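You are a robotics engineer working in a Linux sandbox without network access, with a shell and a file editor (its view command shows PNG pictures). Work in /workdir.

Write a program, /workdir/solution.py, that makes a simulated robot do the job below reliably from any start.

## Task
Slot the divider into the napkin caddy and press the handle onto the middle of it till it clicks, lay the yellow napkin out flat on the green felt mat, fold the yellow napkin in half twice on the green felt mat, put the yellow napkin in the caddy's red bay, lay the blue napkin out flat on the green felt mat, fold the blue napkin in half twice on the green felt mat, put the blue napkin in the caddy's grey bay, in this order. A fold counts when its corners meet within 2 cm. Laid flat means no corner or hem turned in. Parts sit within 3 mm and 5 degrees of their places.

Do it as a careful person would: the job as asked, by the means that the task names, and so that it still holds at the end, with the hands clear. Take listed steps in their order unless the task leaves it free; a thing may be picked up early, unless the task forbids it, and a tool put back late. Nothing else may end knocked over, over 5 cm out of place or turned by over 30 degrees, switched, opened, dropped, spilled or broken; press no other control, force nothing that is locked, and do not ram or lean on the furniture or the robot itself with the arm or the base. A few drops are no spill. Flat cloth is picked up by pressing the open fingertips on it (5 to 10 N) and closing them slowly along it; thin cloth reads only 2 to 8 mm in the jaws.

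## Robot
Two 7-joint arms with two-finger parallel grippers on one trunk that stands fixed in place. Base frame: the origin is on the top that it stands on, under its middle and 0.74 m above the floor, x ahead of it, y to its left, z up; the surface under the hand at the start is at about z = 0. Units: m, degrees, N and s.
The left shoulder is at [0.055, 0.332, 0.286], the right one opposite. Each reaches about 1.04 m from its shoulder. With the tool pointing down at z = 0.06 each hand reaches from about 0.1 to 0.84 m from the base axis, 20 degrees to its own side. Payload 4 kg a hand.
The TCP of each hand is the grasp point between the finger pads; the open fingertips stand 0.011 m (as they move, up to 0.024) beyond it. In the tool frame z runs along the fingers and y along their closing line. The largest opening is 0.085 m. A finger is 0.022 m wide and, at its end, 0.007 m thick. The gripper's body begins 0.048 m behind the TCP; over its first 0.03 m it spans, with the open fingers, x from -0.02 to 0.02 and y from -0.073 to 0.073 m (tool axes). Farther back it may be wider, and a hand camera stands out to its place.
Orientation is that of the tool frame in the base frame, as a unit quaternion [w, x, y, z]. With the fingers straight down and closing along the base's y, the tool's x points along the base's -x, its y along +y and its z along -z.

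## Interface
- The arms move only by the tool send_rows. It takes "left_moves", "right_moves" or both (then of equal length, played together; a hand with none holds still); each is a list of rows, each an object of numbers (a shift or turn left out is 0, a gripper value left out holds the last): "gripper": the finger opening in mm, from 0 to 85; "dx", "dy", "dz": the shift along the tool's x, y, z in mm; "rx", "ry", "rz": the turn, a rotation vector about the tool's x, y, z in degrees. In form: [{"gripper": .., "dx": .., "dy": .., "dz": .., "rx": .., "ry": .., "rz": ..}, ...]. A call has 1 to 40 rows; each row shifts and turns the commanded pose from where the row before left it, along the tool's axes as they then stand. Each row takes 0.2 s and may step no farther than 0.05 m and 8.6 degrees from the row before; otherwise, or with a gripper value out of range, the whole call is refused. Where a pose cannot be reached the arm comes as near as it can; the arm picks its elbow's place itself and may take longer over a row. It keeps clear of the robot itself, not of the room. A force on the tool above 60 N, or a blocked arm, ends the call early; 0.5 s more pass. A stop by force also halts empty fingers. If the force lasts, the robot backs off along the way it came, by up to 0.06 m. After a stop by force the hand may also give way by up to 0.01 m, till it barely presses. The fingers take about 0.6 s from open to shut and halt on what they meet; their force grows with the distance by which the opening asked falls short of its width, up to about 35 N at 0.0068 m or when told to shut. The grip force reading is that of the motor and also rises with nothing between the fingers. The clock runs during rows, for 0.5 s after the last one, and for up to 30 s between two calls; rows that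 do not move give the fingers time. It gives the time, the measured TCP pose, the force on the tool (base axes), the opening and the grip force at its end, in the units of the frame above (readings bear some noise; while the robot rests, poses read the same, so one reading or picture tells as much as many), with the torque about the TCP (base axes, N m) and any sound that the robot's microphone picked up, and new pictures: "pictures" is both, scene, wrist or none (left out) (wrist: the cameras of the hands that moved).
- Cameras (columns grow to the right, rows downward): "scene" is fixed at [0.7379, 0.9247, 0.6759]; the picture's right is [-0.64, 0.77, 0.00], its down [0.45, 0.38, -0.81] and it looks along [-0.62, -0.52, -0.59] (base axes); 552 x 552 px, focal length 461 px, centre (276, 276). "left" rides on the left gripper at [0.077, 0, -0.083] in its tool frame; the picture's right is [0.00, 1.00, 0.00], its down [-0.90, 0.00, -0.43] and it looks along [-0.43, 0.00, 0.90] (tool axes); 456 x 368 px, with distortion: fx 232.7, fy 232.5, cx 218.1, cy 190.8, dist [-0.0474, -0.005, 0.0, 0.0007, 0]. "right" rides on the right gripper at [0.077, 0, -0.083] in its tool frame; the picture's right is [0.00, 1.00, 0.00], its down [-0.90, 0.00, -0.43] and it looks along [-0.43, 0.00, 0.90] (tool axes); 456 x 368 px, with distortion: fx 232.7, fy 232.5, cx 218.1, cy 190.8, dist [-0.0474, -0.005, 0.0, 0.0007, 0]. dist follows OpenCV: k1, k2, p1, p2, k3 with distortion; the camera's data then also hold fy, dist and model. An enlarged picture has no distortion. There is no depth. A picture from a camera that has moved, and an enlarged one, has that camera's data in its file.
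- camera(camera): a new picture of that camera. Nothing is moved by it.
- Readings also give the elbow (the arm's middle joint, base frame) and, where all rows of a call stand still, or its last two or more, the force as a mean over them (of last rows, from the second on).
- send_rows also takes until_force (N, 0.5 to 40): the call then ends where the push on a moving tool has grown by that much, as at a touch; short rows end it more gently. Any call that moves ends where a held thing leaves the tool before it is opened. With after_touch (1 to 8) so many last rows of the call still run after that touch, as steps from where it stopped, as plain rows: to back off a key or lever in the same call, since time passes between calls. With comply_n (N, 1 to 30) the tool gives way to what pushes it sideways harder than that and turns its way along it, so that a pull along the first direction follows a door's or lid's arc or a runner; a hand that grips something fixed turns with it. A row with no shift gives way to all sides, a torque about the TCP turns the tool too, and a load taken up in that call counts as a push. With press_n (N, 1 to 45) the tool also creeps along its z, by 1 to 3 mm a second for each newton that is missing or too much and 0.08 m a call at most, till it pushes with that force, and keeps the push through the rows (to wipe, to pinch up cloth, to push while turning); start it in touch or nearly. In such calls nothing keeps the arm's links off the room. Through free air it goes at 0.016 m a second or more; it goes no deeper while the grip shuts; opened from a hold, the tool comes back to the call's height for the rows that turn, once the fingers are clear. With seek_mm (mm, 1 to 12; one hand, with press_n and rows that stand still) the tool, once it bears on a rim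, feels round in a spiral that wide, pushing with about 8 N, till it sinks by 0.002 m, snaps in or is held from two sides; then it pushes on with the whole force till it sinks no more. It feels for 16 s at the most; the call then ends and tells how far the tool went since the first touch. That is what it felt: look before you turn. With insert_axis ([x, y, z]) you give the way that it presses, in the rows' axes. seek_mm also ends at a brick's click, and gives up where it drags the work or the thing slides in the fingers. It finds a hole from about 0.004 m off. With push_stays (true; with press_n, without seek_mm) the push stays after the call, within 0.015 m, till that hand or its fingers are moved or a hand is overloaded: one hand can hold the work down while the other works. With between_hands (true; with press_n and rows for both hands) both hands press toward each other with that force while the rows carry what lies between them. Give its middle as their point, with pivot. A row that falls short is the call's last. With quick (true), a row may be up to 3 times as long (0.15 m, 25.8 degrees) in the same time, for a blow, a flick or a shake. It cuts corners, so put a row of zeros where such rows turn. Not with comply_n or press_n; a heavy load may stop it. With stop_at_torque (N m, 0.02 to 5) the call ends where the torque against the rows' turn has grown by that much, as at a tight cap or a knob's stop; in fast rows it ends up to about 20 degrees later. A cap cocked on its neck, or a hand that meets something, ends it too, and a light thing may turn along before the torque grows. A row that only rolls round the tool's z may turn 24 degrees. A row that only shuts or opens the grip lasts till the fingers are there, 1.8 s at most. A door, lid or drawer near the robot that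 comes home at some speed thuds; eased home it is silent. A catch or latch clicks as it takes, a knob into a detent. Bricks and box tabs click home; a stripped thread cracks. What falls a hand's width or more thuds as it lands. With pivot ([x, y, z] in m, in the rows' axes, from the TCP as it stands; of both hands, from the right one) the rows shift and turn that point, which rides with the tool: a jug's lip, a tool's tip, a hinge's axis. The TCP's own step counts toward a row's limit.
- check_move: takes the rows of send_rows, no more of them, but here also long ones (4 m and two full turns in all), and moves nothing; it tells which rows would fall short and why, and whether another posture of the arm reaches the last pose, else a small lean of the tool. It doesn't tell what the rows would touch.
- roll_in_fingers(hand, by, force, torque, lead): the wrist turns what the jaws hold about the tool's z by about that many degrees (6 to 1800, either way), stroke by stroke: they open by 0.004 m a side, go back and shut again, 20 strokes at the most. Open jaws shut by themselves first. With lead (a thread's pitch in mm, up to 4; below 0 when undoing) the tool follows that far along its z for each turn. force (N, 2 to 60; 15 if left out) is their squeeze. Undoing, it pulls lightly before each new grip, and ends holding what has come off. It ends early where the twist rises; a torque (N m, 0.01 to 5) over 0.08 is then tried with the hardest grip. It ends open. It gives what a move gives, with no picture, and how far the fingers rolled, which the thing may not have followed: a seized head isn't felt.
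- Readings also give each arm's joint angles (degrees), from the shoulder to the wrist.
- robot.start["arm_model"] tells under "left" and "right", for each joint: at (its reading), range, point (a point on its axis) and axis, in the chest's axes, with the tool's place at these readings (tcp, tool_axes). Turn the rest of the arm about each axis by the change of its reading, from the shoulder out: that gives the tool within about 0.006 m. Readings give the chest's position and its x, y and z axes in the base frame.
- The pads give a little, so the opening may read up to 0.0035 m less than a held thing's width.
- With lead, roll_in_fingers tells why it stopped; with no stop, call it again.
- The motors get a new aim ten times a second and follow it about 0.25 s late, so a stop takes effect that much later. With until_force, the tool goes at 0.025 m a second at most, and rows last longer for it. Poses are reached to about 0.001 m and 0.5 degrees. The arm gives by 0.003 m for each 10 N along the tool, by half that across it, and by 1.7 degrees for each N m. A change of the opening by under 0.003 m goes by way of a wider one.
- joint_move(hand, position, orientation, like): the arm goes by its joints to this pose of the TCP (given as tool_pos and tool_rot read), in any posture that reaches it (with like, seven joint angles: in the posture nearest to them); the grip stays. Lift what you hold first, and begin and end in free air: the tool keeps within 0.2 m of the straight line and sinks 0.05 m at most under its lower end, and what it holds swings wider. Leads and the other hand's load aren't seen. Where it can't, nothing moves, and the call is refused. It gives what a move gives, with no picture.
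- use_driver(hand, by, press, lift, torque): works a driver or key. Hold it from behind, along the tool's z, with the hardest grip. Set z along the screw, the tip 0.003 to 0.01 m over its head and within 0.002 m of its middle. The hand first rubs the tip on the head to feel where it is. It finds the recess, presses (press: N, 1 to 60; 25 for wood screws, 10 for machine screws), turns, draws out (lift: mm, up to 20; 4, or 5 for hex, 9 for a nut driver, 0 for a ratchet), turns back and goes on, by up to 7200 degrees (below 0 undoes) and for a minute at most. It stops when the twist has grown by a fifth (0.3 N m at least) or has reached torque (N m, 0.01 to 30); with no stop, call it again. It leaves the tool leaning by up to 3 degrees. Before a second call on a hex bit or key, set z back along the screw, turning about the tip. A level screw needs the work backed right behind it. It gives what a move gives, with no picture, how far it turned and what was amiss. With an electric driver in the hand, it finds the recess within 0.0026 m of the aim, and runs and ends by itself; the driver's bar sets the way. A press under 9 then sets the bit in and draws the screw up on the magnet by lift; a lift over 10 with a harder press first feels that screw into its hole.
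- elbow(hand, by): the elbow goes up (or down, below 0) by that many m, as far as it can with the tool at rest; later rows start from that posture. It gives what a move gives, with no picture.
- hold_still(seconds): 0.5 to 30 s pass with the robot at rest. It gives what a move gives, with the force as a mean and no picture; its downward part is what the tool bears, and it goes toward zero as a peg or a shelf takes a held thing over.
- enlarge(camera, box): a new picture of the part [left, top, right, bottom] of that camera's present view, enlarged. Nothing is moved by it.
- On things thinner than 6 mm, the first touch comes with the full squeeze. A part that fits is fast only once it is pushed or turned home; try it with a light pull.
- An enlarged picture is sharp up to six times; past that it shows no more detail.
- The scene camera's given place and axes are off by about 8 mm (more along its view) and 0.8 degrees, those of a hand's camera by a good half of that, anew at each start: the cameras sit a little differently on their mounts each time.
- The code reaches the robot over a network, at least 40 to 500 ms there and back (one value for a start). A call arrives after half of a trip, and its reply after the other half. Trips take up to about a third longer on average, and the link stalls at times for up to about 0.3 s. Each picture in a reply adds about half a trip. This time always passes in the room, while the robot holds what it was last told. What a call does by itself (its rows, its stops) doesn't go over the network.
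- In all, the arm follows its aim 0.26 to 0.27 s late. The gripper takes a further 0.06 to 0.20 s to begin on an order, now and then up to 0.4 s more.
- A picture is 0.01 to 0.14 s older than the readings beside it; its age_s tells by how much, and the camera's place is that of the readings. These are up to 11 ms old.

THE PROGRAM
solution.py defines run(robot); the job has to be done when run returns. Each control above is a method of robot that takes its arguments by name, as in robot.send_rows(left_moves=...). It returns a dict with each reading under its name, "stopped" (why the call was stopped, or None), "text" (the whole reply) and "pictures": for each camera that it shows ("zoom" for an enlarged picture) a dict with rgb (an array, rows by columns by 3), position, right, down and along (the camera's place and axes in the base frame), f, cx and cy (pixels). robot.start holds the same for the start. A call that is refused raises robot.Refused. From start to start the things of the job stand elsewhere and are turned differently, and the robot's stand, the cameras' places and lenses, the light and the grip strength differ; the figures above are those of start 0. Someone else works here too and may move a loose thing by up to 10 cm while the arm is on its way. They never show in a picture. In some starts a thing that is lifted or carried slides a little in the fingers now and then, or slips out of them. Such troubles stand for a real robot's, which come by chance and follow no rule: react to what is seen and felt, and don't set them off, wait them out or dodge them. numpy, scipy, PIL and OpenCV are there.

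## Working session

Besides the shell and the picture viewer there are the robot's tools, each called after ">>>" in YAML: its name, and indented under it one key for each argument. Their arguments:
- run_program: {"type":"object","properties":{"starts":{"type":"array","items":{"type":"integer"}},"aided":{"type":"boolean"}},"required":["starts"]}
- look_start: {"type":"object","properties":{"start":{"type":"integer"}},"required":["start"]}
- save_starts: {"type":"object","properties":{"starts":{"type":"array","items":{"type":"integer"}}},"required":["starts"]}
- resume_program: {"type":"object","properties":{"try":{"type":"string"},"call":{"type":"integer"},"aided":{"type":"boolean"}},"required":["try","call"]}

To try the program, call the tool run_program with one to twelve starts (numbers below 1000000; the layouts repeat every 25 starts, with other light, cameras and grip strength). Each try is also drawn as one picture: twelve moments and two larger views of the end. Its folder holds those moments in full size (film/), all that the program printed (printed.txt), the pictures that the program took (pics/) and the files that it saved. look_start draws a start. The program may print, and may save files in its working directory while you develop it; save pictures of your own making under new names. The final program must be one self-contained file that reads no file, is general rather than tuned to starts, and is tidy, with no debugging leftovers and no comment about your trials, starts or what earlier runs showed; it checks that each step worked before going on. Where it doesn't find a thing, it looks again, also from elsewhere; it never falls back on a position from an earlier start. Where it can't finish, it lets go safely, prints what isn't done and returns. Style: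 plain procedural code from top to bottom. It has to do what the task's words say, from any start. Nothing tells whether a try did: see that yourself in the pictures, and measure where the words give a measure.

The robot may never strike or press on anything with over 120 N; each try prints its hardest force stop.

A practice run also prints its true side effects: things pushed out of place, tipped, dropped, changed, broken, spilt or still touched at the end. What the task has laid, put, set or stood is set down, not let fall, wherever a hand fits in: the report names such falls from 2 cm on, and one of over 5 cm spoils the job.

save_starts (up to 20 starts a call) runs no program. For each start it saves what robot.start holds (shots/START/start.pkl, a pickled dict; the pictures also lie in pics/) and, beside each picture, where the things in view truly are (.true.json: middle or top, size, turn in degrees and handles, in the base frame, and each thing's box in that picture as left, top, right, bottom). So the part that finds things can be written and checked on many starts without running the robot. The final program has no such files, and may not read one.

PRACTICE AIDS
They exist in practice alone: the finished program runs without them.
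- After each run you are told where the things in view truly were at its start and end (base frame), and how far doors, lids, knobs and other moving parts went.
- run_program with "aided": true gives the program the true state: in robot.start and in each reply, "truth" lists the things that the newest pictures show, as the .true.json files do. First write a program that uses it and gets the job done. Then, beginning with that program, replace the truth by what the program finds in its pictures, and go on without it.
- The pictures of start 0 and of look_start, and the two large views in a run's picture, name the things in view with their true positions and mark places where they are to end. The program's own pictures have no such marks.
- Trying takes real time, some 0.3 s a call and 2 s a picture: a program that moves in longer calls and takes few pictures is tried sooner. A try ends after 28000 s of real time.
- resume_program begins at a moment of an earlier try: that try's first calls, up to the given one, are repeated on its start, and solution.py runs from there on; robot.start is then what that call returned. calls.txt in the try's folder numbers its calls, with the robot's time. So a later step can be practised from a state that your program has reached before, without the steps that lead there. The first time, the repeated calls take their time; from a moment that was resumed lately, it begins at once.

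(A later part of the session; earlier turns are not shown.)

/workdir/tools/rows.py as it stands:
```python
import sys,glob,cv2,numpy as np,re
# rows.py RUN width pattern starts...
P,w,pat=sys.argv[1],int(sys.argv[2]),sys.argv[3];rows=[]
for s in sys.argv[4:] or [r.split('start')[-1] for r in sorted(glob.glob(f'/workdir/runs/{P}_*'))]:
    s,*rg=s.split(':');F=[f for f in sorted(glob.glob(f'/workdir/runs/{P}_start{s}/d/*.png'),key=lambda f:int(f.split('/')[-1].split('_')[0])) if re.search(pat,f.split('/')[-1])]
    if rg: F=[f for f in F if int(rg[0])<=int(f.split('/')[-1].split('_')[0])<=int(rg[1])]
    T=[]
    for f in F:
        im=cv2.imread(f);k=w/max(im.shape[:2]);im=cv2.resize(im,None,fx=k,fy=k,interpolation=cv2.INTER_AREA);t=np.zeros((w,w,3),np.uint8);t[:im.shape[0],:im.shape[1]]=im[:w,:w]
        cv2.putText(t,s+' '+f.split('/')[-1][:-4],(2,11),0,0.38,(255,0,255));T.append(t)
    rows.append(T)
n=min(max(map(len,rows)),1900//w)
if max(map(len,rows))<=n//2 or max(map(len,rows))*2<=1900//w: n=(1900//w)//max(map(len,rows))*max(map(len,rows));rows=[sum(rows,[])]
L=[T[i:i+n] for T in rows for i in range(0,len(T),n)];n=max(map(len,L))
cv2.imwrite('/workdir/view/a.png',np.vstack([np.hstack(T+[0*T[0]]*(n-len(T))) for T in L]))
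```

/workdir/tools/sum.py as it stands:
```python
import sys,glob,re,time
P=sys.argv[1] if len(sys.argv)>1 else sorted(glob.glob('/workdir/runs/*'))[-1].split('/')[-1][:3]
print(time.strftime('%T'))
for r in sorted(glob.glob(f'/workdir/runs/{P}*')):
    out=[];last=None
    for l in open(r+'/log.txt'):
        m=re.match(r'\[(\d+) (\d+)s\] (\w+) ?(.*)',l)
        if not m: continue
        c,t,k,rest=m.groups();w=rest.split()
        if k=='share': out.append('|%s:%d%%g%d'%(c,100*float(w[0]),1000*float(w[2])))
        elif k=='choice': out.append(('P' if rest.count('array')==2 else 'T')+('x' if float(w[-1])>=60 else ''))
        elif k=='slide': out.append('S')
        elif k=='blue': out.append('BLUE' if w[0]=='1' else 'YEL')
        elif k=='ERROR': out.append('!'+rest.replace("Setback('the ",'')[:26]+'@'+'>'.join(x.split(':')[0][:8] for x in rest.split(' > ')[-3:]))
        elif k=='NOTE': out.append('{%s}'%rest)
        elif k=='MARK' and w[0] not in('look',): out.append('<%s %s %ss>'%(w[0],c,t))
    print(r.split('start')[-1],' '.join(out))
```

>>> run_program:
  starts: [300,302,303,305,307,309,310,312,318,323]
  aided: true

```text
start 300: the program ran to its end; ended at 257 s after 93 calls; force stops 0; side effects: none; picture: runs/041_start300/film.png
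truly, at the start (base frame, m): napkin caddy middle [0.174, 0.669, 0.02], turned -87.0 degrees; caddy divider middle [0.259, 0.673, 0.044], turned -87.0 degrees; caddy handle middle [0.084, 0.664, 0.017], turned -77.0 degrees; yellow napkin middle [0.368, 0.111, 0.013], its own corners [[0.335, 0.021, 0.001], [0.419, 0.082, 0.001], [0.322, 0.215, 0.004], [0.301, 0.093, 0.001]], 34% lying open; green felt mat top [0.25, 0.375, 0.003], turned 90.0 degrees; caddy's red bay top [0.083, 0.664, 0.006], turned -87.0 degrees; blue napkin middle [0.113, 0.09, 0.017], its own corners [[0.11, 0.062, 0.001], [0.029, 0.131, 0.016], [0.061, 0.197, 0.007], [0.239, 0.081, 0.001]], 37% lying open; caddy's grey bay top [0.265, 0.674, 0.006], turned -87.0 degrees; teal sock middle [0.27, -0.11, 0.004], its own corners (two of the hem, then the upper outer ends) [[0.413, -0.142, 0.005], [0.276, -0.044, 0.005], [0.119, -0.122, 0.006], [0.147, -0.172, 0.007]], the middle of its top edge [0.299, -0.114, 0.001], 100% lying open; teal sock middle [0.27, -0.215, 0.004], its own corners (two of the hem, then the upper outer ends) [[0.413, -0.247, 0.005], [0.276, -0.149, 0.005], [0.119, -0.227, 0.006], [0.147, -0.277, 0.007]], the middle of its top edge [0.299, -0.219, 0.001], 100% lying open
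truly, at the end (base frame, m): napkin caddy middle [0.174, 0.669, 0.02], turned -87.0 degrees; caddy divider middle [0.259, 0.673, 0.044], turned -87.0 degrees; caddy handle middle [0.084, 0.664, 0.017], turned -77.0 degrees; yellow napkin middle [0.261, 0.378, 0.009], its own corners [[0.372, 0.383, 0.004], [0.287, 0.535, 0.017], [0.368, 0.321, 0.013], [0.166, 0.216, 0.004]], 48% lying open; green felt mat top [0.25, 0.375, 0.003], turned 90.0 degrees; caddy's red bay top [0.083, 0.664, 0.006], turned -87.0 degrees; blue napkin middle [0.113, 0.09, 0.017], its own corners [[0.11, 0.062, 0.001], [0.029, 0.131, 0.016], [0.061, 0.197, 0.007], [0.239, 0.081, 0.001]], 37% lying open; caddy's grey bay top [0.265, 0.674, 0.006], turned -87.0 degrees; teal sock middle [0.27, -0.11, 0.004], its own corners (two of the hem, then the upper outer ends) [[0.413, -0.142, 0.005], [0.276, -0.044, 0.005], [0.119, -0.122, 0.006], [0.147, -0.172, 0.007]], the middle of its top edge [0.299, -0.114, 0.001], 100% lying open

start 302: the program ran to its end; ended at 293 s after 115 calls; force stops 0; side effects: none; picture: runs/041_start302/film.png
truly, at the start (base frame, m): napkin caddy middle [0.242, 0.663, 0.02], turned 90.0 degrees; caddy divider middle [0.157, 0.663, 0.044], turned 90.0 degrees; caddy handle middle [0.332, 0.664, 0.017], turned 100.0 degrees; yellow napkin middle [0.361, 0.134, 0.015], its own corners [[0.42, 0.04, 0.001], [0.43, 0.131, 0.001], [0.247, 0.202, 0.006], [0.325, 0.079, 0.001]], 31% lying open; green felt mat top [0.25, 0.375, 0.003], turned 90.0 degrees; caddy's red bay top [0.333, 0.664, 0.006], turned 90.0 degrees; blue napkin middle [0.112, 0.113, 0.019], its own corners [[0.101, 0.076, 0.001], [0.017, 0.142, 0.028], [0.082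, 0.211, 0.007], [0.158, 0.114, 0.003]], 32% lying open; caddy's grey bay top [0.152, 0.663, 0.006], turned 90.0 degrees; teal sock middle [0.27, -0.11, 0.004], its own corners (two of the hem, then the upper outer ends) [[0.413, -0.142, 0.005], [0.276, -0.044, 0.005], [0.119, -0.122, 0.006], [0.147, -0.172, 0.007]], the middle of its top edge [0.299, -0.114, 0.001], 100% lying open; teal sock middle [0.27, -0.215, 0.004], its own corners (two of the hem, then the upper outer ends) [[0.413, -0.247, 0.005], [0.276, -0.149, 0.005], [0.119, -0.227, 0.006], [0.147, -0.277, 0.007]], the middle of its top edge [0.299, -0.219, 0.001], 100% lying open
truly, at the end (base frame, m): napkin caddy middle [0.242, 0.663, 0.02], turned 90.0 degrees; caddy divider middle [0.157, 0.663, 0.044], turned 90.0 degrees; caddy handle middle [0.332, 0.664, 0.017], turned 100.0 degrees; yellow napkin middle [0.28, 0.708, 0.032], its own corners [[0.38, 0.73, 0.025], [0.278, 0.727, 0.007], [0.201, 0.785, 0.035], [0.299, 0.69, 0.008]], 22% lying open; green felt mat top [0.25, 0.375, 0.003], turned 90.0 degrees; caddy's red bay top [0.333, 0.664, 0.006], turned 90.0 degrees; blue napkin middle [0.3, 0.293, 0.019], its own corners [[0.329, 0.295, 0.004], [0.31, 0.422, 0.004], [0.317, 0.253, 0.004], [0.284, 0.176, 0.002]], 46% lying open; caddy's grey bay top [0.152, 0.663, 0.006], turned 90.0 degrees; teal sock middle [0.27, -0.11, 0.004], its own corners (two of the hem, then the upper outer ends) [[0.413, -0.142, 0.005], [0.276, -0.044, 0.005], [0.119, -0.122, 0.006], [0.147, -0.172, 0.007]], the middle of its top edge [0.299, -0.114, 0.001], 100% lying open; teal sock middle [0.27, -0.215, 0.004], its own corners (two of the hem, then the upper outer ends) [[0.413, -0.247, 0.005], [0.276, -0.149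, 0.005], [0.119, -0.227, 0.006], [0.147, -0.277, 0.007]], the middle of its top edge [0.299, -0.219, 0.001], 100% lying open
Setback: the right hand has no cloth
Setback: stopped in row 20 (left hand): the held thing left the tool; the commanded pose is now the measured one

start 303: the program ran to its end; ended at 279 s after 102 calls; force stops 0; side effects: none; picture: runs/041_start303/film.png
truly, at the start (base frame, m): napkin caddy middle [0.216, 0.725, 0.02], turned 90.0 degrees; caddy divider middle [0.131, 0.726, 0.044], turned 90.0 degrees; caddy handle middle [0.306, 0.725, 0.017], turned 100.0 degrees; yellow napkin middle [0.381, 0.18, 0.02], its own corners [[0.356, 0.071, 0.001], [0.432, 0.139, 0.002], [0.328, 0.29, 0.006], [0.326, 0.157, 0.001]], 28% lying open; green felt mat top [0.25, 0.425, 0.003], turned 90.0 degrees; caddy's red bay top [0.307, 0.725, 0.006], turned 90.0 degrees; blue napkin middle [0.108, 0.119, 0.017], its own corners [[0.115, 0.084, 0.01], [0.019, 0.133, 0.009], [0.034, 0.212, 0.003], [0.212, 0.145, 0.001]], 37% lying open; caddy's grey bay top [0.126, 0.726, 0.006], turned 90.0 degrees; teal sock middle [0.27, -0.06, 0.004], its own corners (two of the hem, then the upper outer ends) [[0.413, -0.092, 0.005], [0.276, 0.006, 0.005], [0.119, -0.072, 0.006], [0.147, -0.122, 0.007]], the middle of its top edge [0.299, -0.064, 0.001], 100% lying open; teal sock middle [0.27, -0.165, 0.004], its own corners (two of the hem, then the upper outer ends) [[0.413, -0.197, 0.005], [0.276, -0.099, 0.005], [0.119, -0.177, 0.006], [0.147, -0.227, 0.007]], the middle of its top edge [0.299, -0.169, 0.001], 100% lying open
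truly, at the end (base frame, m): napkin caddy middle [0.216, 0.725, 0.02], turned 90.0 degrees; caddy divider middle [0.131, 0.726, 0.044], turned 90.0 degrees; caddy handle middle [0.306, 0.725, 0.017], turned 100.0 degrees; yellow napkin middle [0.281, 0.774, 0.043], its own corners [[0.229, 0.745, 0.009], [0.309, 0.803, 0.01], [0.297, 0.782, 0.007], [0.219, 0.759, 0.007]], 16% lying open; green felt mat top [0.25, 0.425, 0.003], turned 90.0 degrees; caddy's red bay top [0.307, 0.725, 0.006], turned 90.0 degrees; blue napkin middle [0.327, 0.392, 0.004], its own corners [[0.463, 0.529, 0.001], [0.204, 0.51, 0.021], [0.192, 0.254, 0.004], [0.47, 0.26, 0.001]], 99% lying open; caddy's grey bay top [0.126, 0.726, 0.006], turned 90.0 degrees; teal sock middle [0.27, -0.06, 0.004], its own corners (two of the hem, then the upper outer ends) [[0.413, -0.092, 0.005], [0.276, 0.006, 0.005], [0.119, -0.072, 0.006], [0.147, -0.122, 0.007]], the middle of its top edge [0.299, -0.064, 0.001], 100% lying open

start 305: the program ran to its end; ended at 278 s after 90 calls; force stops 0; side effects: none; picture: runs/041_start305/film.png
truly, at the start (base frame, m): napkin caddy middle [0.213, 0.721, 0.02], turned 91.0 degrees; caddy divider middle [0.128, 0.719, 0.044], turned 91.0 degrees; caddy handle middle [0.303, 0.722, 0.017], turned 101.0 degrees; yellow napkin middle [0.325, 0.15, 0.016], its own corners [[0.305, 0.053, 0.001], [0.35, 0.122, 0.001], [0.27, 0.259, 0.005], [0.267, 0.125, 0.001]], 30% lying open; green felt mat top [0.2, 0.425, 0.003], turned 90.0 degrees; caddy's red bay top [0.304, 0.722, 0.006], turned 91.0 degrees; blue napkin middle [0.069, 0.118, 0.018], its own corners [[0.088, 0.096, 0.01], [-0.014, 0.076, 0.029], [-0.027, 0.206,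 0.001], [0.171, 0.178, 0.001]], 37% lying open; caddy's grey bay top [0.122, 0.719, 0.006], turned 91.0 degrees; teal sock middle [0.22, -0.06, 0.004], its own corners (two of the hem, then the upper outer ends) [[0.363, -0.092, 0.005], [0.226, 0.006, 0.005], [0.069, -0.072, 0.006], [0.097, -0.122, 0.007]], the middle of its top edge [0.249, -0.064, 0.001], 100% lying open; teal sock middle [0.22, -0.165, 0.004], its own corners (two of the hem, then the upper outer ends) [[0.363, -0.197, 0.005], [0.226, -0.099, 0.005], [0.069, -0.177, 0.006], [0.097, -0.227, 0.007]], the middle of its top edge [0.249, -0.169, 0.001], 100% lying open
truly, at the end (base frame, m): napkin caddy middle [0.213, 0.721, 0.02], turned 91.0 degrees; caddy divider middle [0.128, 0.719, 0.044], turned 91.0 degrees; caddy handle middle [0.303, 0.722, 0.017], turned 101.0 degrees; yellow napkin middle [0.243, 0.789, 0.051], its own corners [[0.253, 0.728, 0.008], [0.275, 0.809, 0.02], [0.216, 0.797, 0.007], [0.208, 0.752, 0.026]], 16% lying open; green felt mat top [0.2, 0.425, 0.003], turned 90.0 degrees; caddy's red bay top [0.304, 0.722, 0.006], turned 91.0 degrees; blue napkin middle [0.211, 0.386, 0.007], its own corners [[0.26, 0.201, 0.005], [0.294, 0.375, 0.004], [0.107, 0.553, 0.018], [0.313, 0.465, 0.004]], 55% lying open; teal sock middle [0.22, -0.06, 0.004], its own corners (two of the hem, then the upper outer ends) [[0.363, -0.092, 0.005], [0.226, 0.006, 0.005], [0.069, -0.072, 0.006], [0.097, -0.122, 0.007]], the middle of its top edge [0.249, -0.064, 0.001], 100% lying open; teal sock middle [0.22, -0.165, 0.004], its own corners (two of the hem, then the upper outer ends) [[0.363, -0.197, 0.005], [0.226, -0.099, 0.005], [0.069, -0.177, 0.006], [0.097, -0.227, 0.007]], the middle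 of its top edge [0.249, -0.169, 0.001], 100% lying open
Setback: no clear way for the arms
Setback: the right hand has no cloth

start 307: the program ran to its end; ended at 236 s after 87 calls; force stops 0; side effects: none; picture: runs/041_start307/film.png
truly, at the start (base frame, m): napkin caddy middle [0.258, 0.663, 0.02], turned 94.0 degrees; caddy divider middle [0.173, 0.658, 0.044], turned 94.0 degrees; caddy handle middle [0.348, 0.669, 0.017], turned 104.0 degrees; yellow napkin middle [0.366, 0.165, 0.017], its own corners [[0.359, 0.057, 0.001], [0.417, 0.141, 0.001], [0.299, 0.26, 0.006], [0.309, 0.14, 0.001]], 32% lying open; green felt mat top [0.25, 0.375, 0.003], turned 90.0 degrees; caddy's red bay top [0.349, 0.669, 0.006], turned 94.0 degrees; blue napkin middle [0.119, 0.102, 0.016], its own corners [[0.093, 0.046, 0.001], [0.04, 0.152, 0.012], [0.089, 0.209, 0.004], [0.217, 0.113, 0.001]], 36% lying open; caddy's grey bay top [0.168, 0.658, 0.006], turned 94.0 degrees; teal sock middle [0.27, -0.11, 0.004], its own corners (two of the hem, then the upper outer ends) [[0.413, -0.142, 0.005], [0.276, -0.044, 0.005], [0.119, -0.122, 0.006], [0.147, -0.172, 0.007]], the middle of its top edge [0.299, -0.114, 0.001], 100% lying open; teal sock middle [0.27, -0.215, 0.004], its own corners (two of the hem, then the upper outer ends) [[0.413, -0.247, 0.005], [0.276, -0.149, 0.005], [0.119, -0.227, 0.006], [0.147, -0.277, 0.007]], the middle of its top edge [0.299, -0.219, 0.001], 100% lying open
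truly, at the end (base frame, m): napkin caddy middle [0.258, 0.663, 0.02], turned 94.0 degrees; caddy divider middle [0.173, 0.658, 0.044], turned 94.0 degrees; caddy handle middle [0.348, 0.669, 0.017], turned 104.0 degrees; yellow napkin middle [0.271, 0.361, 0.005], its own corners [[0.153, 0.496, 0.023], [0.408, 0.499, 0.01], [0.404, 0.224, 0.004], [0.154, 0.233, 0.021]], 96% lying open; green felt mat top [0.25, 0.375, 0.003], turned 90.0 degrees; caddy's red bay top [0.349, 0.669, 0.006], turned 94.0 degrees; blue napkin middle [0.119, 0.102, 0.016], its own corners [[0.093, 0.046, 0.001], [0.04, 0.152, 0.012], [0.089, 0.209, 0.004], [0.217, 0.113, 0.001]], 36% lying open; caddy's grey bay top [0.168, 0.658, 0.006], turned 94.0 degrees; teal sock middle [0.27, -0.11, 0.004], its own corners (two of the hem, then the upper outer ends) [[0.413, -0.142, 0.005], [0.276, -0.044, 0.005], [0.119, -0.122, 0.006], [0.147, -0.172, 0.007]], the middle of its top edge [0.299, -0.114, 0.001], 100% lying open; teal sock middle [0.27, -0.215, 0.004], its own corners (two of the hem, then the upper outer ends) [[0.413, -0.247, 0.005], [0.276, -0.149, 0.005], [0.119, -0.227, 0.006], [0.147, -0.277, 0.007]], the middle of its top edge [0.299, -0.219, 0.001], 100% lying open

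start 309: the program ran to its end; ended at 263 s after 104 calls; force stops 0; side effects: none; picture: runs/041_start309/film.png
truly, at the start (base frame, m): napkin caddy middle [0.144, 0.731, 0.02], turned 91.0 degrees; caddy divider middle [0.059, 0.729, 0.044], turned 91.0 degrees; caddy handle middle [0.234, 0.733, 0.017], turned 101.0 degrees; yellow napkin middle [0.332, 0.2, 0.017], its own corners [[0.347, 0.098, 0.001], [0.402, 0.176, 0.001], [0.246, 0.298, 0.006], [0.27, 0.15, 0.001]], 28% lying open; green felt mat top [0.2, 0.425, 0.003], turned 90.0 degrees; caddy's red bay top [0.235, 0.733, 0.006], turned 91.0 degrees; blue napkin middle [0.082, 0.12, 0.016], its own corners [[0.096, 0.099, 0.004], [-0.004, 0.131, 0.008], [0.003, 0.216, 0.001], [0.193, 0.161, 0.001]], 37% lying open; caddy's grey bay top [0.054, 0.729, 0.006], turned 91.0 degrees; teal sock middle [0.22, -0.06, 0.004], its own corners (two of the hem, then the upper outer ends) [[0.363, -0.092, 0.005], [0.226, 0.006, 0.005], [0.069, -0.072, 0.006], [0.097, -0.122, 0.007]], the middle of its top edge [0.249, -0.064, 0.001], 100% lying open; teal sock middle [0.22, -0.165, 0.004], its own corners (two of the hem, then the upper outer ends) [[0.363, -0.197, 0.005], [0.226, -0.099, 0.005], [0.069, -0.177, 0.006], [0.097, -0.227, 0.007]], the middle of its top edge [0.249, -0.169, 0.001], 100% lying open
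truly, at the end (base frame, m): napkin caddy middle [0.144, 0.731, 0.02], turned 91.0 degrees; caddy divider middle [0.059, 0.729, 0.044], turned 91.0 degrees; caddy handle middle [0.234, 0.733, 0.017], turned 101.0 degrees; yellow napkin middle [0.252, 0.388, 0.004], its own corners [[0.389, 0.246, 0.003], [0.391, 0.522, 0.002], [0.114, 0.53, 0.004], [0.124, 0.265, 0.012]], 100% lying open; green felt mat top [0.2, 0.425, 0.003], turned 90.0 degrees; caddy's red bay top [0.235, 0.733, 0.006], turned 91.0 degrees; blue napkin middle [0.082, 0.12, 0.016], its own corners [[0.096, 0.099, 0.004], [-0.004, 0.131, 0.008], [0.003, 0.216, 0.001], [0.193, 0.161, 0.001]], 37% lying open; caddy's grey bay top [0.054, 0.729, 0.006], turned 91.0 degrees; teal sock middle [0.22, -0.06, 0.004], its own corners (two of the hem, then the upper outer ends) [[0.363, -0.092, 0.005], [0.226, 0.006, 0.005], [0.069, -0.072, 0.006], [0.097, -0.122, 0.007]], the middle of its top edge [0.249, -0.064, 0.001], 100% lying open; teal sock middle [0.22, -0.165, 0.004], its own corners (two of the hem, then the upper outer ends) [[0.363, -0.197, 0.005], [0.226, -0.099, 0.005], [0.069, -0.177, 0.006], [0.097, -0.227, 0.007]], the middle of its top edge [0.249, -0.169, 0.001], 100% lying open

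start 310: the program ran to its end; ended at 285 s after 85 calls; force stops 0; side effects: none; picture: runs/041_start310/film.png
truly, at the start (base frame, m): napkin caddy middle [0.098, 0.705, 0.02], turned 87.0 degrees; caddy divider middle [0.014, 0.709, 0.044], turned 87.0 degrees; caddy handle middle [0.188, 0.7, 0.017], turned 97.0 degrees; yellow napkin middle [0.37, 0.168, 0.017], its own corners [[0.353, 0.068, 0.001], [0.415, 0.13, 0.001], [0.318, 0.276, 0.007], [0.304, 0.157, 0.001]], 30% lying open; green felt mat top [0.2, 0.425, 0.003], turned 90.0 degrees; caddy's red bay top [0.189, 0.7, 0.006], turned 87.0 degrees; blue napkin middle [0.054, 0.138, 0.017], its own corners [[0.043, 0.101, 0.004], [-0.028, 0.18, 0.005], [0.016, 0.257, 0.004], [0.159, 0.144, 0.001]], 35% lying open; caddy's grey bay top [0.008, 0.71, 0.006], turned 87.0 degrees; teal sock middle [0.22, -0.06, 0.004], its own corners (two of the hem, then the upper outer ends) [[0.363, -0.092, 0.005], [0.226, 0.006, 0.005], [0.069, -0.072, 0.006], [0.097, -0.122, 0.007]], the middle of its top edge [0.249, -0.064, 0.001], 100% lying open; teal sock middle [0.22, -0.165, 0.004], its own corners (two of the hem, then the upper outer ends) [[0.363, -0.197, 0.005], [0.226, -0.099, 0.005], [0.069, -0.177, 0.006], [0.097, -0.227, 0.007]], the middle of its top edge [0.249, -0.169, 0.001], 100% lying open
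truly, at the end (base frame, m): napkin caddy middle [0.098, 0.705, 0.02], turned 87.0 degrees; caddy divider middle [0.014, 0.709, 0.044], turned 87.0 degrees; caddy handle middle [0.188, 0.7, 0.017], turned 97.0 degrees; yellow napkin middle [0.14, 0.758, 0.04], its own corners [[0.109, 0.716, 0.007], [0.148, 0.784, 0.009], [0.107, 0.764, 0.013], [0.088, 0.723, 0.007]], 16% lying open; green felt mat top [0.2, 0.425, 0.003], turned 90.0 degrees; caddy's red bay top [0.189, 0.7, 0.006], turned 87.0 degrees; blue napkin middle [0.289, 0.418, 0.011], its own corners [[0.26, 0.358, 0.004], [0.28, 0.585, 0.004], [0.276, 0.411, 0.004], [0.286, 0.245, 0.018]], 49% lying open; teal sock middle [0.22, -0.06, 0.004], its own corners (two of the hem, then the upper outer ends) [[0.363, -0.092, 0.005], [0.226, 0.006, 0.005], [0.069, -0.072, 0.006], [0.097, -0.122, 0.007]], the middle of its top edge [0.249, -0.064, 0.001], 100% lying open; teal sock middle [0.22, -0.165, 0.004], its own corners (two of the hem, then the upper outer ends) [[0.363, -0.197, 0.005], [0.226, -0.099, 0.005], [0.069, -0.177, 0.006], [0.097, -0.227, 0.007]], the middle of its top edge [0.249, -0.169, 0.001], 100% lying open
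Setback: stopped in row 18 (right hand): the held thing left the tool; the commanded pose is now the measured one
Setback: no clear way for the arms

start 312: the program ran to its end; ended at 259 s after 105 calls; force stops 0; side effects: none; picture: runs/041_start312/film.png
truly, at the start (base frame, m): napkin caddy middle [0.124, 0.73, 0.02], turned -82.0 degrees; caddy divider middle [0.208, 0.742, 0.044], turned -82.0 degrees; caddy handle middle [0.034, 0.718, 0.017], turned -72.0 degrees; yellow napkin middle [0.323, 0.159, 0.018], its own corners [[0.341, 0.05, 0.006], [0.364, 0.141, 0.001], [0.237, 0.251, 0.004], [0.269, 0.116, 0.001]], 27% lying open; green felt mat top [0.2, 0.425, 0.003], turned 90.0 degrees; caddy's red bay top [0.034, 0.718, 0.006], turned -82.0 degrees; blue napkin middle [0.039, 0.126, 0.015], its own corners [[0.047, 0.109, 0.004], [-0.054, 0.132, 0.023], [-0.053, 0.214, 0.001], [0.138, 0.17, 0.001]], 37% lying open; caddy's grey bay top [0.213, 0.743, 0.006], turned -82.0 degrees; teal sock middle [0.22, -0.06, 0.004], its own corners (two of the hem, then the upper outer ends) [[0.363, -0.092, 0.005], [0.226, 0.006, 0.005], [0.069, -0.072, 0.006], [0.097, -0.122, 0.007]], the middle of its top edge [0.249, -0.064, 0.001], 100% lying open; teal sock middle [0.22, -0.165, 0.004], its own corners (two of the hem, then the upper outer ends) [[0.363, -0.197, 0.005], [0.226, -0.099, 0.005], [0.069, -0.177, 0.006], [0.097, -0.227, 0.007]], the middle of its top edge [0.249, -0.169, 0.001], 100% lying open
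truly, at the end (base frame, m): napkin caddy middle [0.124, 0.73, 0.02], turned -82.0 degrees; caddy divider middle [0.208, 0.742, 0.044], turned -82.0 degrees; caddy handle middle [0.034, 0.718, 0.017], turned -72.0 degrees; yellow napkin middle [0.172, 0.788, 0.064], its own corners [[0.191, 0.715, 0.05], [0.176, 0.82, 0.064], [0.172, 0.804, 0.05], [0.133, 0.742, 0.007]], 18% lying open; green felt mat top [0.2, 0.425, 0.003], turned 90.0 degrees; caddy's red bay top [0.034, 0.718, 0.006], turned -82.0 degrees; blue napkin middle [0.254, 0.395, 0.004], its own corners [[0.115, 0.532, 0.007], [0.116, 0.257, 0.008], [0.391, 0.263, 0.009], [0.394, 0.533, 0.005]], 99% lying open; caddy's grey bay top [0.213, 0.743, 0.006], turned -82.0 degrees; teal sock middle [0.22, -0.06, 0.004], its own corners (two of the hem, then the upper outer ends) [[0.363, -0.092, 0.005], [0.226, 0.006, 0.005], [0.069, -0.072, 0.006], [0.097, -0.122, 0.007]], the middle of its top edge [0.249, -0.064, 0.001], 100% lying open; teal sock middle [0.22, -0.165, 0.004], its own corners (two of the hem, then the upper outer ends) [[0.363, -0.197, 0.005], [0.226, -0.099, 0.005], [0.069, -0.177, 0.006], [0.097, -0.227, 0.007]], the middle of its top edge [0.249, -0.169, 0.001], 100% lying open

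start 318: the program ran to its end; ended at 266 s after 95 calls; force stops 0; side effects: none; picture: runs/041_start318/film.png
truly, at the start (base frame, m): napkin caddy middle [0.218, 0.711, 0.02], turned 90.0 degrees; caddy divider middle [0.133, 0.711, 0.044], turned 90.0 degrees; caddy handle middle [0.308, 0.711, 0.017], turned 100.0 degrees; yellow napkin middle [0.39, 0.143, 0.016], its own corners [[0.397, 0.05, 0.001], [0.466, 0.134, 0.001], [0.295, 0.218, 0.003], [0.326, 0.094, 0.001]], 32% lying open; green felt mat top [0.25, 0.425, 0.003], turned 90.0 degrees; caddy's red bay top [0.309, 0.711, 0.006], turned 90.0 degrees; blue napkin middle [0.151, 0.125, 0.019], its own corners [[0.159, 0.061, 0.001], [0.057, 0.135, 0.002], [0.085, 0.235, 0.006], [0.233, 0.148, 0.001]], 33% lying open; caddy's grey bay top [0.128, 0.711, 0.006], turned 90.0 degrees; teal sock middle [0.27, -0.06, 0.004], its own corners (two of the hem, then the upper outer ends) [[0.413, -0.092, 0.005], [0.276, 0.006, 0.005], [0.119, -0.072, 0.006], [0.147, -0.122, 0.007]], the middle of its top edge [0.299, -0.064, 0.001], 100% lying open; teal sock middle [0.27, -0.165, 0.004], its own corners (two of the hem, then the upper outer ends) [[0.413, -0.197, 0.005], [0.276, -0.099, 0.005], [0.119, -0.177, 0.006], [0.147, -0.227, 0.007]], the middle of its top edge [0.299, -0.169, 0.001], 100% lying open
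truly, at the end (base frame, m): napkin caddy middle [0.218, 0.711, 0.02], turned 90.0 degrees; caddy divider middle [0.133, 0.711, 0.044], turned 90.0 degrees; caddy handle middle [0.308, 0.711, 0.017], turned 100.0 degrees; yellow napkin middle [0.257, 0.761, 0.038], its own corners [[0.271, 0.781, 0.012], [0.271, 0.77, 0.007], [0.208, 0.771, 0.007], [0.2, 0.754, 0.007]], 19% lying open; green felt mat top [0.25, 0.425, 0.003], turned 90.0 degrees; caddy's red bay top [0.309, 0.711, 0.006], turned 90.0 degrees; blue napkin middle [0.271, 0.389, 0.004], its own corners [[0.408, 0.247, 0.006], [0.131, 0.261, 0.004], [0.133, 0.529, 0.004], [0.41, 0.522, 0.007]], 100% lying open; caddy's grey bay top [0.128, 0.711, 0.006], turned 90.0 degrees; teal sock middle [0.27, -0.06, 0.004], its own corners (two of the hem, then the upper outer ends) [[0.413, -0.092, 0.005], [0.276, 0.006, 0.005], [0.119, -0.072, 0.006], [0.147, -0.122, 0.007]], the middle of its top edge [0.299, -0.064, 0.001], 100% lying open

start 323: the program ran to its end; ended at 278 s after 98 calls; force stops 0; side effects: none; picture: runs/041_start323/film.png
truly, at the start (base frame, m): napkin caddy middle [0.179, 0.733, 0.02], turned 89.0 degrees; caddy divider middle [0.094, 0.735, 0.044], turned 89.0 degrees; caddy handle middle [0.269, 0.731, 0.017], turned 99.0 degrees; yellow napkin middle [0.332, 0.228, 0.018], its own corners [[0.328, 0.128, 0.002], [0.365, 0.202, 0.001], [0.273, 0.337, 0.007], [0.279, 0.2, 0.001]], 31% lying open; green felt mat top [0.2, 0.425, 0.003], turned 90.0 degrees; caddy's red bay top [0.27, 0.731, 0.006], turned 89.0 degrees; blue napkin middle [0.065, 0.148, 0.016], its own corners [[0.068, 0.134, 0.001], [-0.012, 0.195, 0.02], [0.013, 0.252, 0.003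], [0.176, 0.157, 0.001]], 36% lying open; caddy's grey bay top [0.089, 0.735, 0.006], turned 89.0 degrees; teal sock middle [0.22, -0.06, 0.004], its own corners (two of the hem, then the upper outer ends) [[0.363, -0.092, 0.005], [0.226, 0.006, 0.005], [0.069, -0.072, 0.006], [0.097, -0.122, 0.007]], the middle of its top edge [0.249, -0.064, 0.001], 100% lying open; teal sock middle [0.22, -0.165, 0.004], its own corners (two of the hem, then the upper outer ends) [[0.363, -0.197, 0.005], [0.226, -0.099, 0.005], [0.069, -0.177, 0.006], [0.097, -0.227, 0.007]], the middle of its top edge [0.249, -0.169, 0.001], 100% lying open
truly, at the end (base frame, m): napkin caddy middle [0.179, 0.733, 0.02], turned 89.0 degrees; caddy divider middle [0.094, 0.735, 0.044], turned 89.0 degrees; caddy handle middle [0.269, 0.731, 0.017], turned 99.0 degrees; yellow napkin middle [0.225, 0.781, 0.053], its own corners [[0.216, 0.727, 0.008], [0.248, 0.784, 0.007], [0.179, 0.823, 0.034], [0.174, 0.771, 0.018]], 17% lying open; green felt mat top [0.2, 0.425, 0.003], turned 90.0 degrees; caddy's red bay top [0.27, 0.731, 0.006], turned 89.0 degrees; blue napkin middle [0.296, 0.381, 0.004], its own corners [[0.169, 0.245, 0.004], [0.162, 0.522, 0.004], [0.421, 0.514, 0.002], [0.422, 0.243, 0.001]], 92% lying open; caddy's grey bay top [0.089, 0.735, 0.006], turned 89.0 degrees; teal sock middle [0.22, -0.06, 0.004], its own corners (two of the hem, then the upper outer ends) [[0.363, -0.092, 0.005], [0.226, 0.006, 0.005], [0.069, -0.072, 0.006], [0.097, -0.122, 0.007]], the middle of its top edge [0.249, -0.064, 0.001], 100% lying open
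Setback: stopped in row 12 (left hand): the held thing left the tool; the commanded pose is now the measured one
```

```bash
cd /workdir && python3 tools/sum.py; python3 tools/rows.py 041 235 "pick|slide|flat"
```

```text
18:34:47
300 <survey 20 45s> YEL {flip 0} |25:31%g174 T |36:30%g177 T |47:33%g205 P |60:51%g154 T |71:31%g203 T |82:50%g115 P !yellow napkin does not com@Setback(>lay_flat
302 <survey 21 47s> BLUE {flip 0} |34:30%g173 T |45:31%g133 P |59:79%g62 S |67:94%g43 S |76:98%g35 S |84:98%g30 P !right hand has no cloth') @spread_b>pinch>check_ho |94:97%g29 P |108:58%g170 T !Setback('stopped in row 20@trail>move>play !blue napkin does not come @Setback(>lay_flat
303 <survey 21 50s> BLUE {flip 0} |34:36%g175 T |46:37%g202 P |59:59%g165 P |72:90%g62 S |80:97%g28 S |89:98%g22 S |97:100%g14 S !blue napkin does not come @Setback(>lay_flat
305 <survey 21 54s> BLUE {flip 0} |35:35%g157 T !Setback('no clear way for @<lambda>>trail>move |46:35%g160 Tx T |58:36%g136 T |69:40%g162 P |83:56%g154 P !right hand has no cloth') @spread_b>pinch>check_ho !blue napkin does not come @Setback(>lay_flat
307 <survey 21 47s> YEL {flip 1} |26:29%g186 T |37:45%g144 P |50:49%g171 T |61:51%g133 P |74:63%g161 P |87:99%g8 <flat 87 235s>
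309 <survey 20 48s> YEL {flip 0} |25:26%g193 T |37:30%g221 P |51:57%g165 P |65:90%g25 S |73:99%g10 S |82:99%g11 S |90:100%g8 S |99:99%g10 S !yellow napkin does not com@Setback(>lay_flat
310 <survey 20 55s> BLUE {flip 1} |34:34%g165 Tx Tx T |45:41%g149 T |56:50%g117 P !Setback('stopped in row 18@shift>move>play |72:21%g230 T !Setback('no clear way for @pinch>touch_do>move |77:21%g235 Tx T !blue napkin does not come @Setback(>lay_flat
312 <survey 20 45s> BLUE {flip 1} |34:37%g159 Tx Tx T |46:36%g184 P |59:62%g155 P |72:97%g16 S |80:98%g5 S |88:101%g4 S |97:100%g4 S |105:101%g4 <flat 105 258s>
318 <survey 20 50s> BLUE {flip 0} |34:32%g153 T |46:55%g118 P |59:62%g160 P |73:94%g19 S |81:99%g7 S |90:98%g7 S !blue napkin does not come @Setback(>lay_flat
323 <survey 20 45s> BLUE {flip 0} |34:35%g183 T |47:49%g136 P |60:40%g187 Px Px T !Setback('stopped in row 12@trail>move>play |74:42%g180 P |87:53%g174 P !blue napkin does not come @Setback(>lay_flat
```

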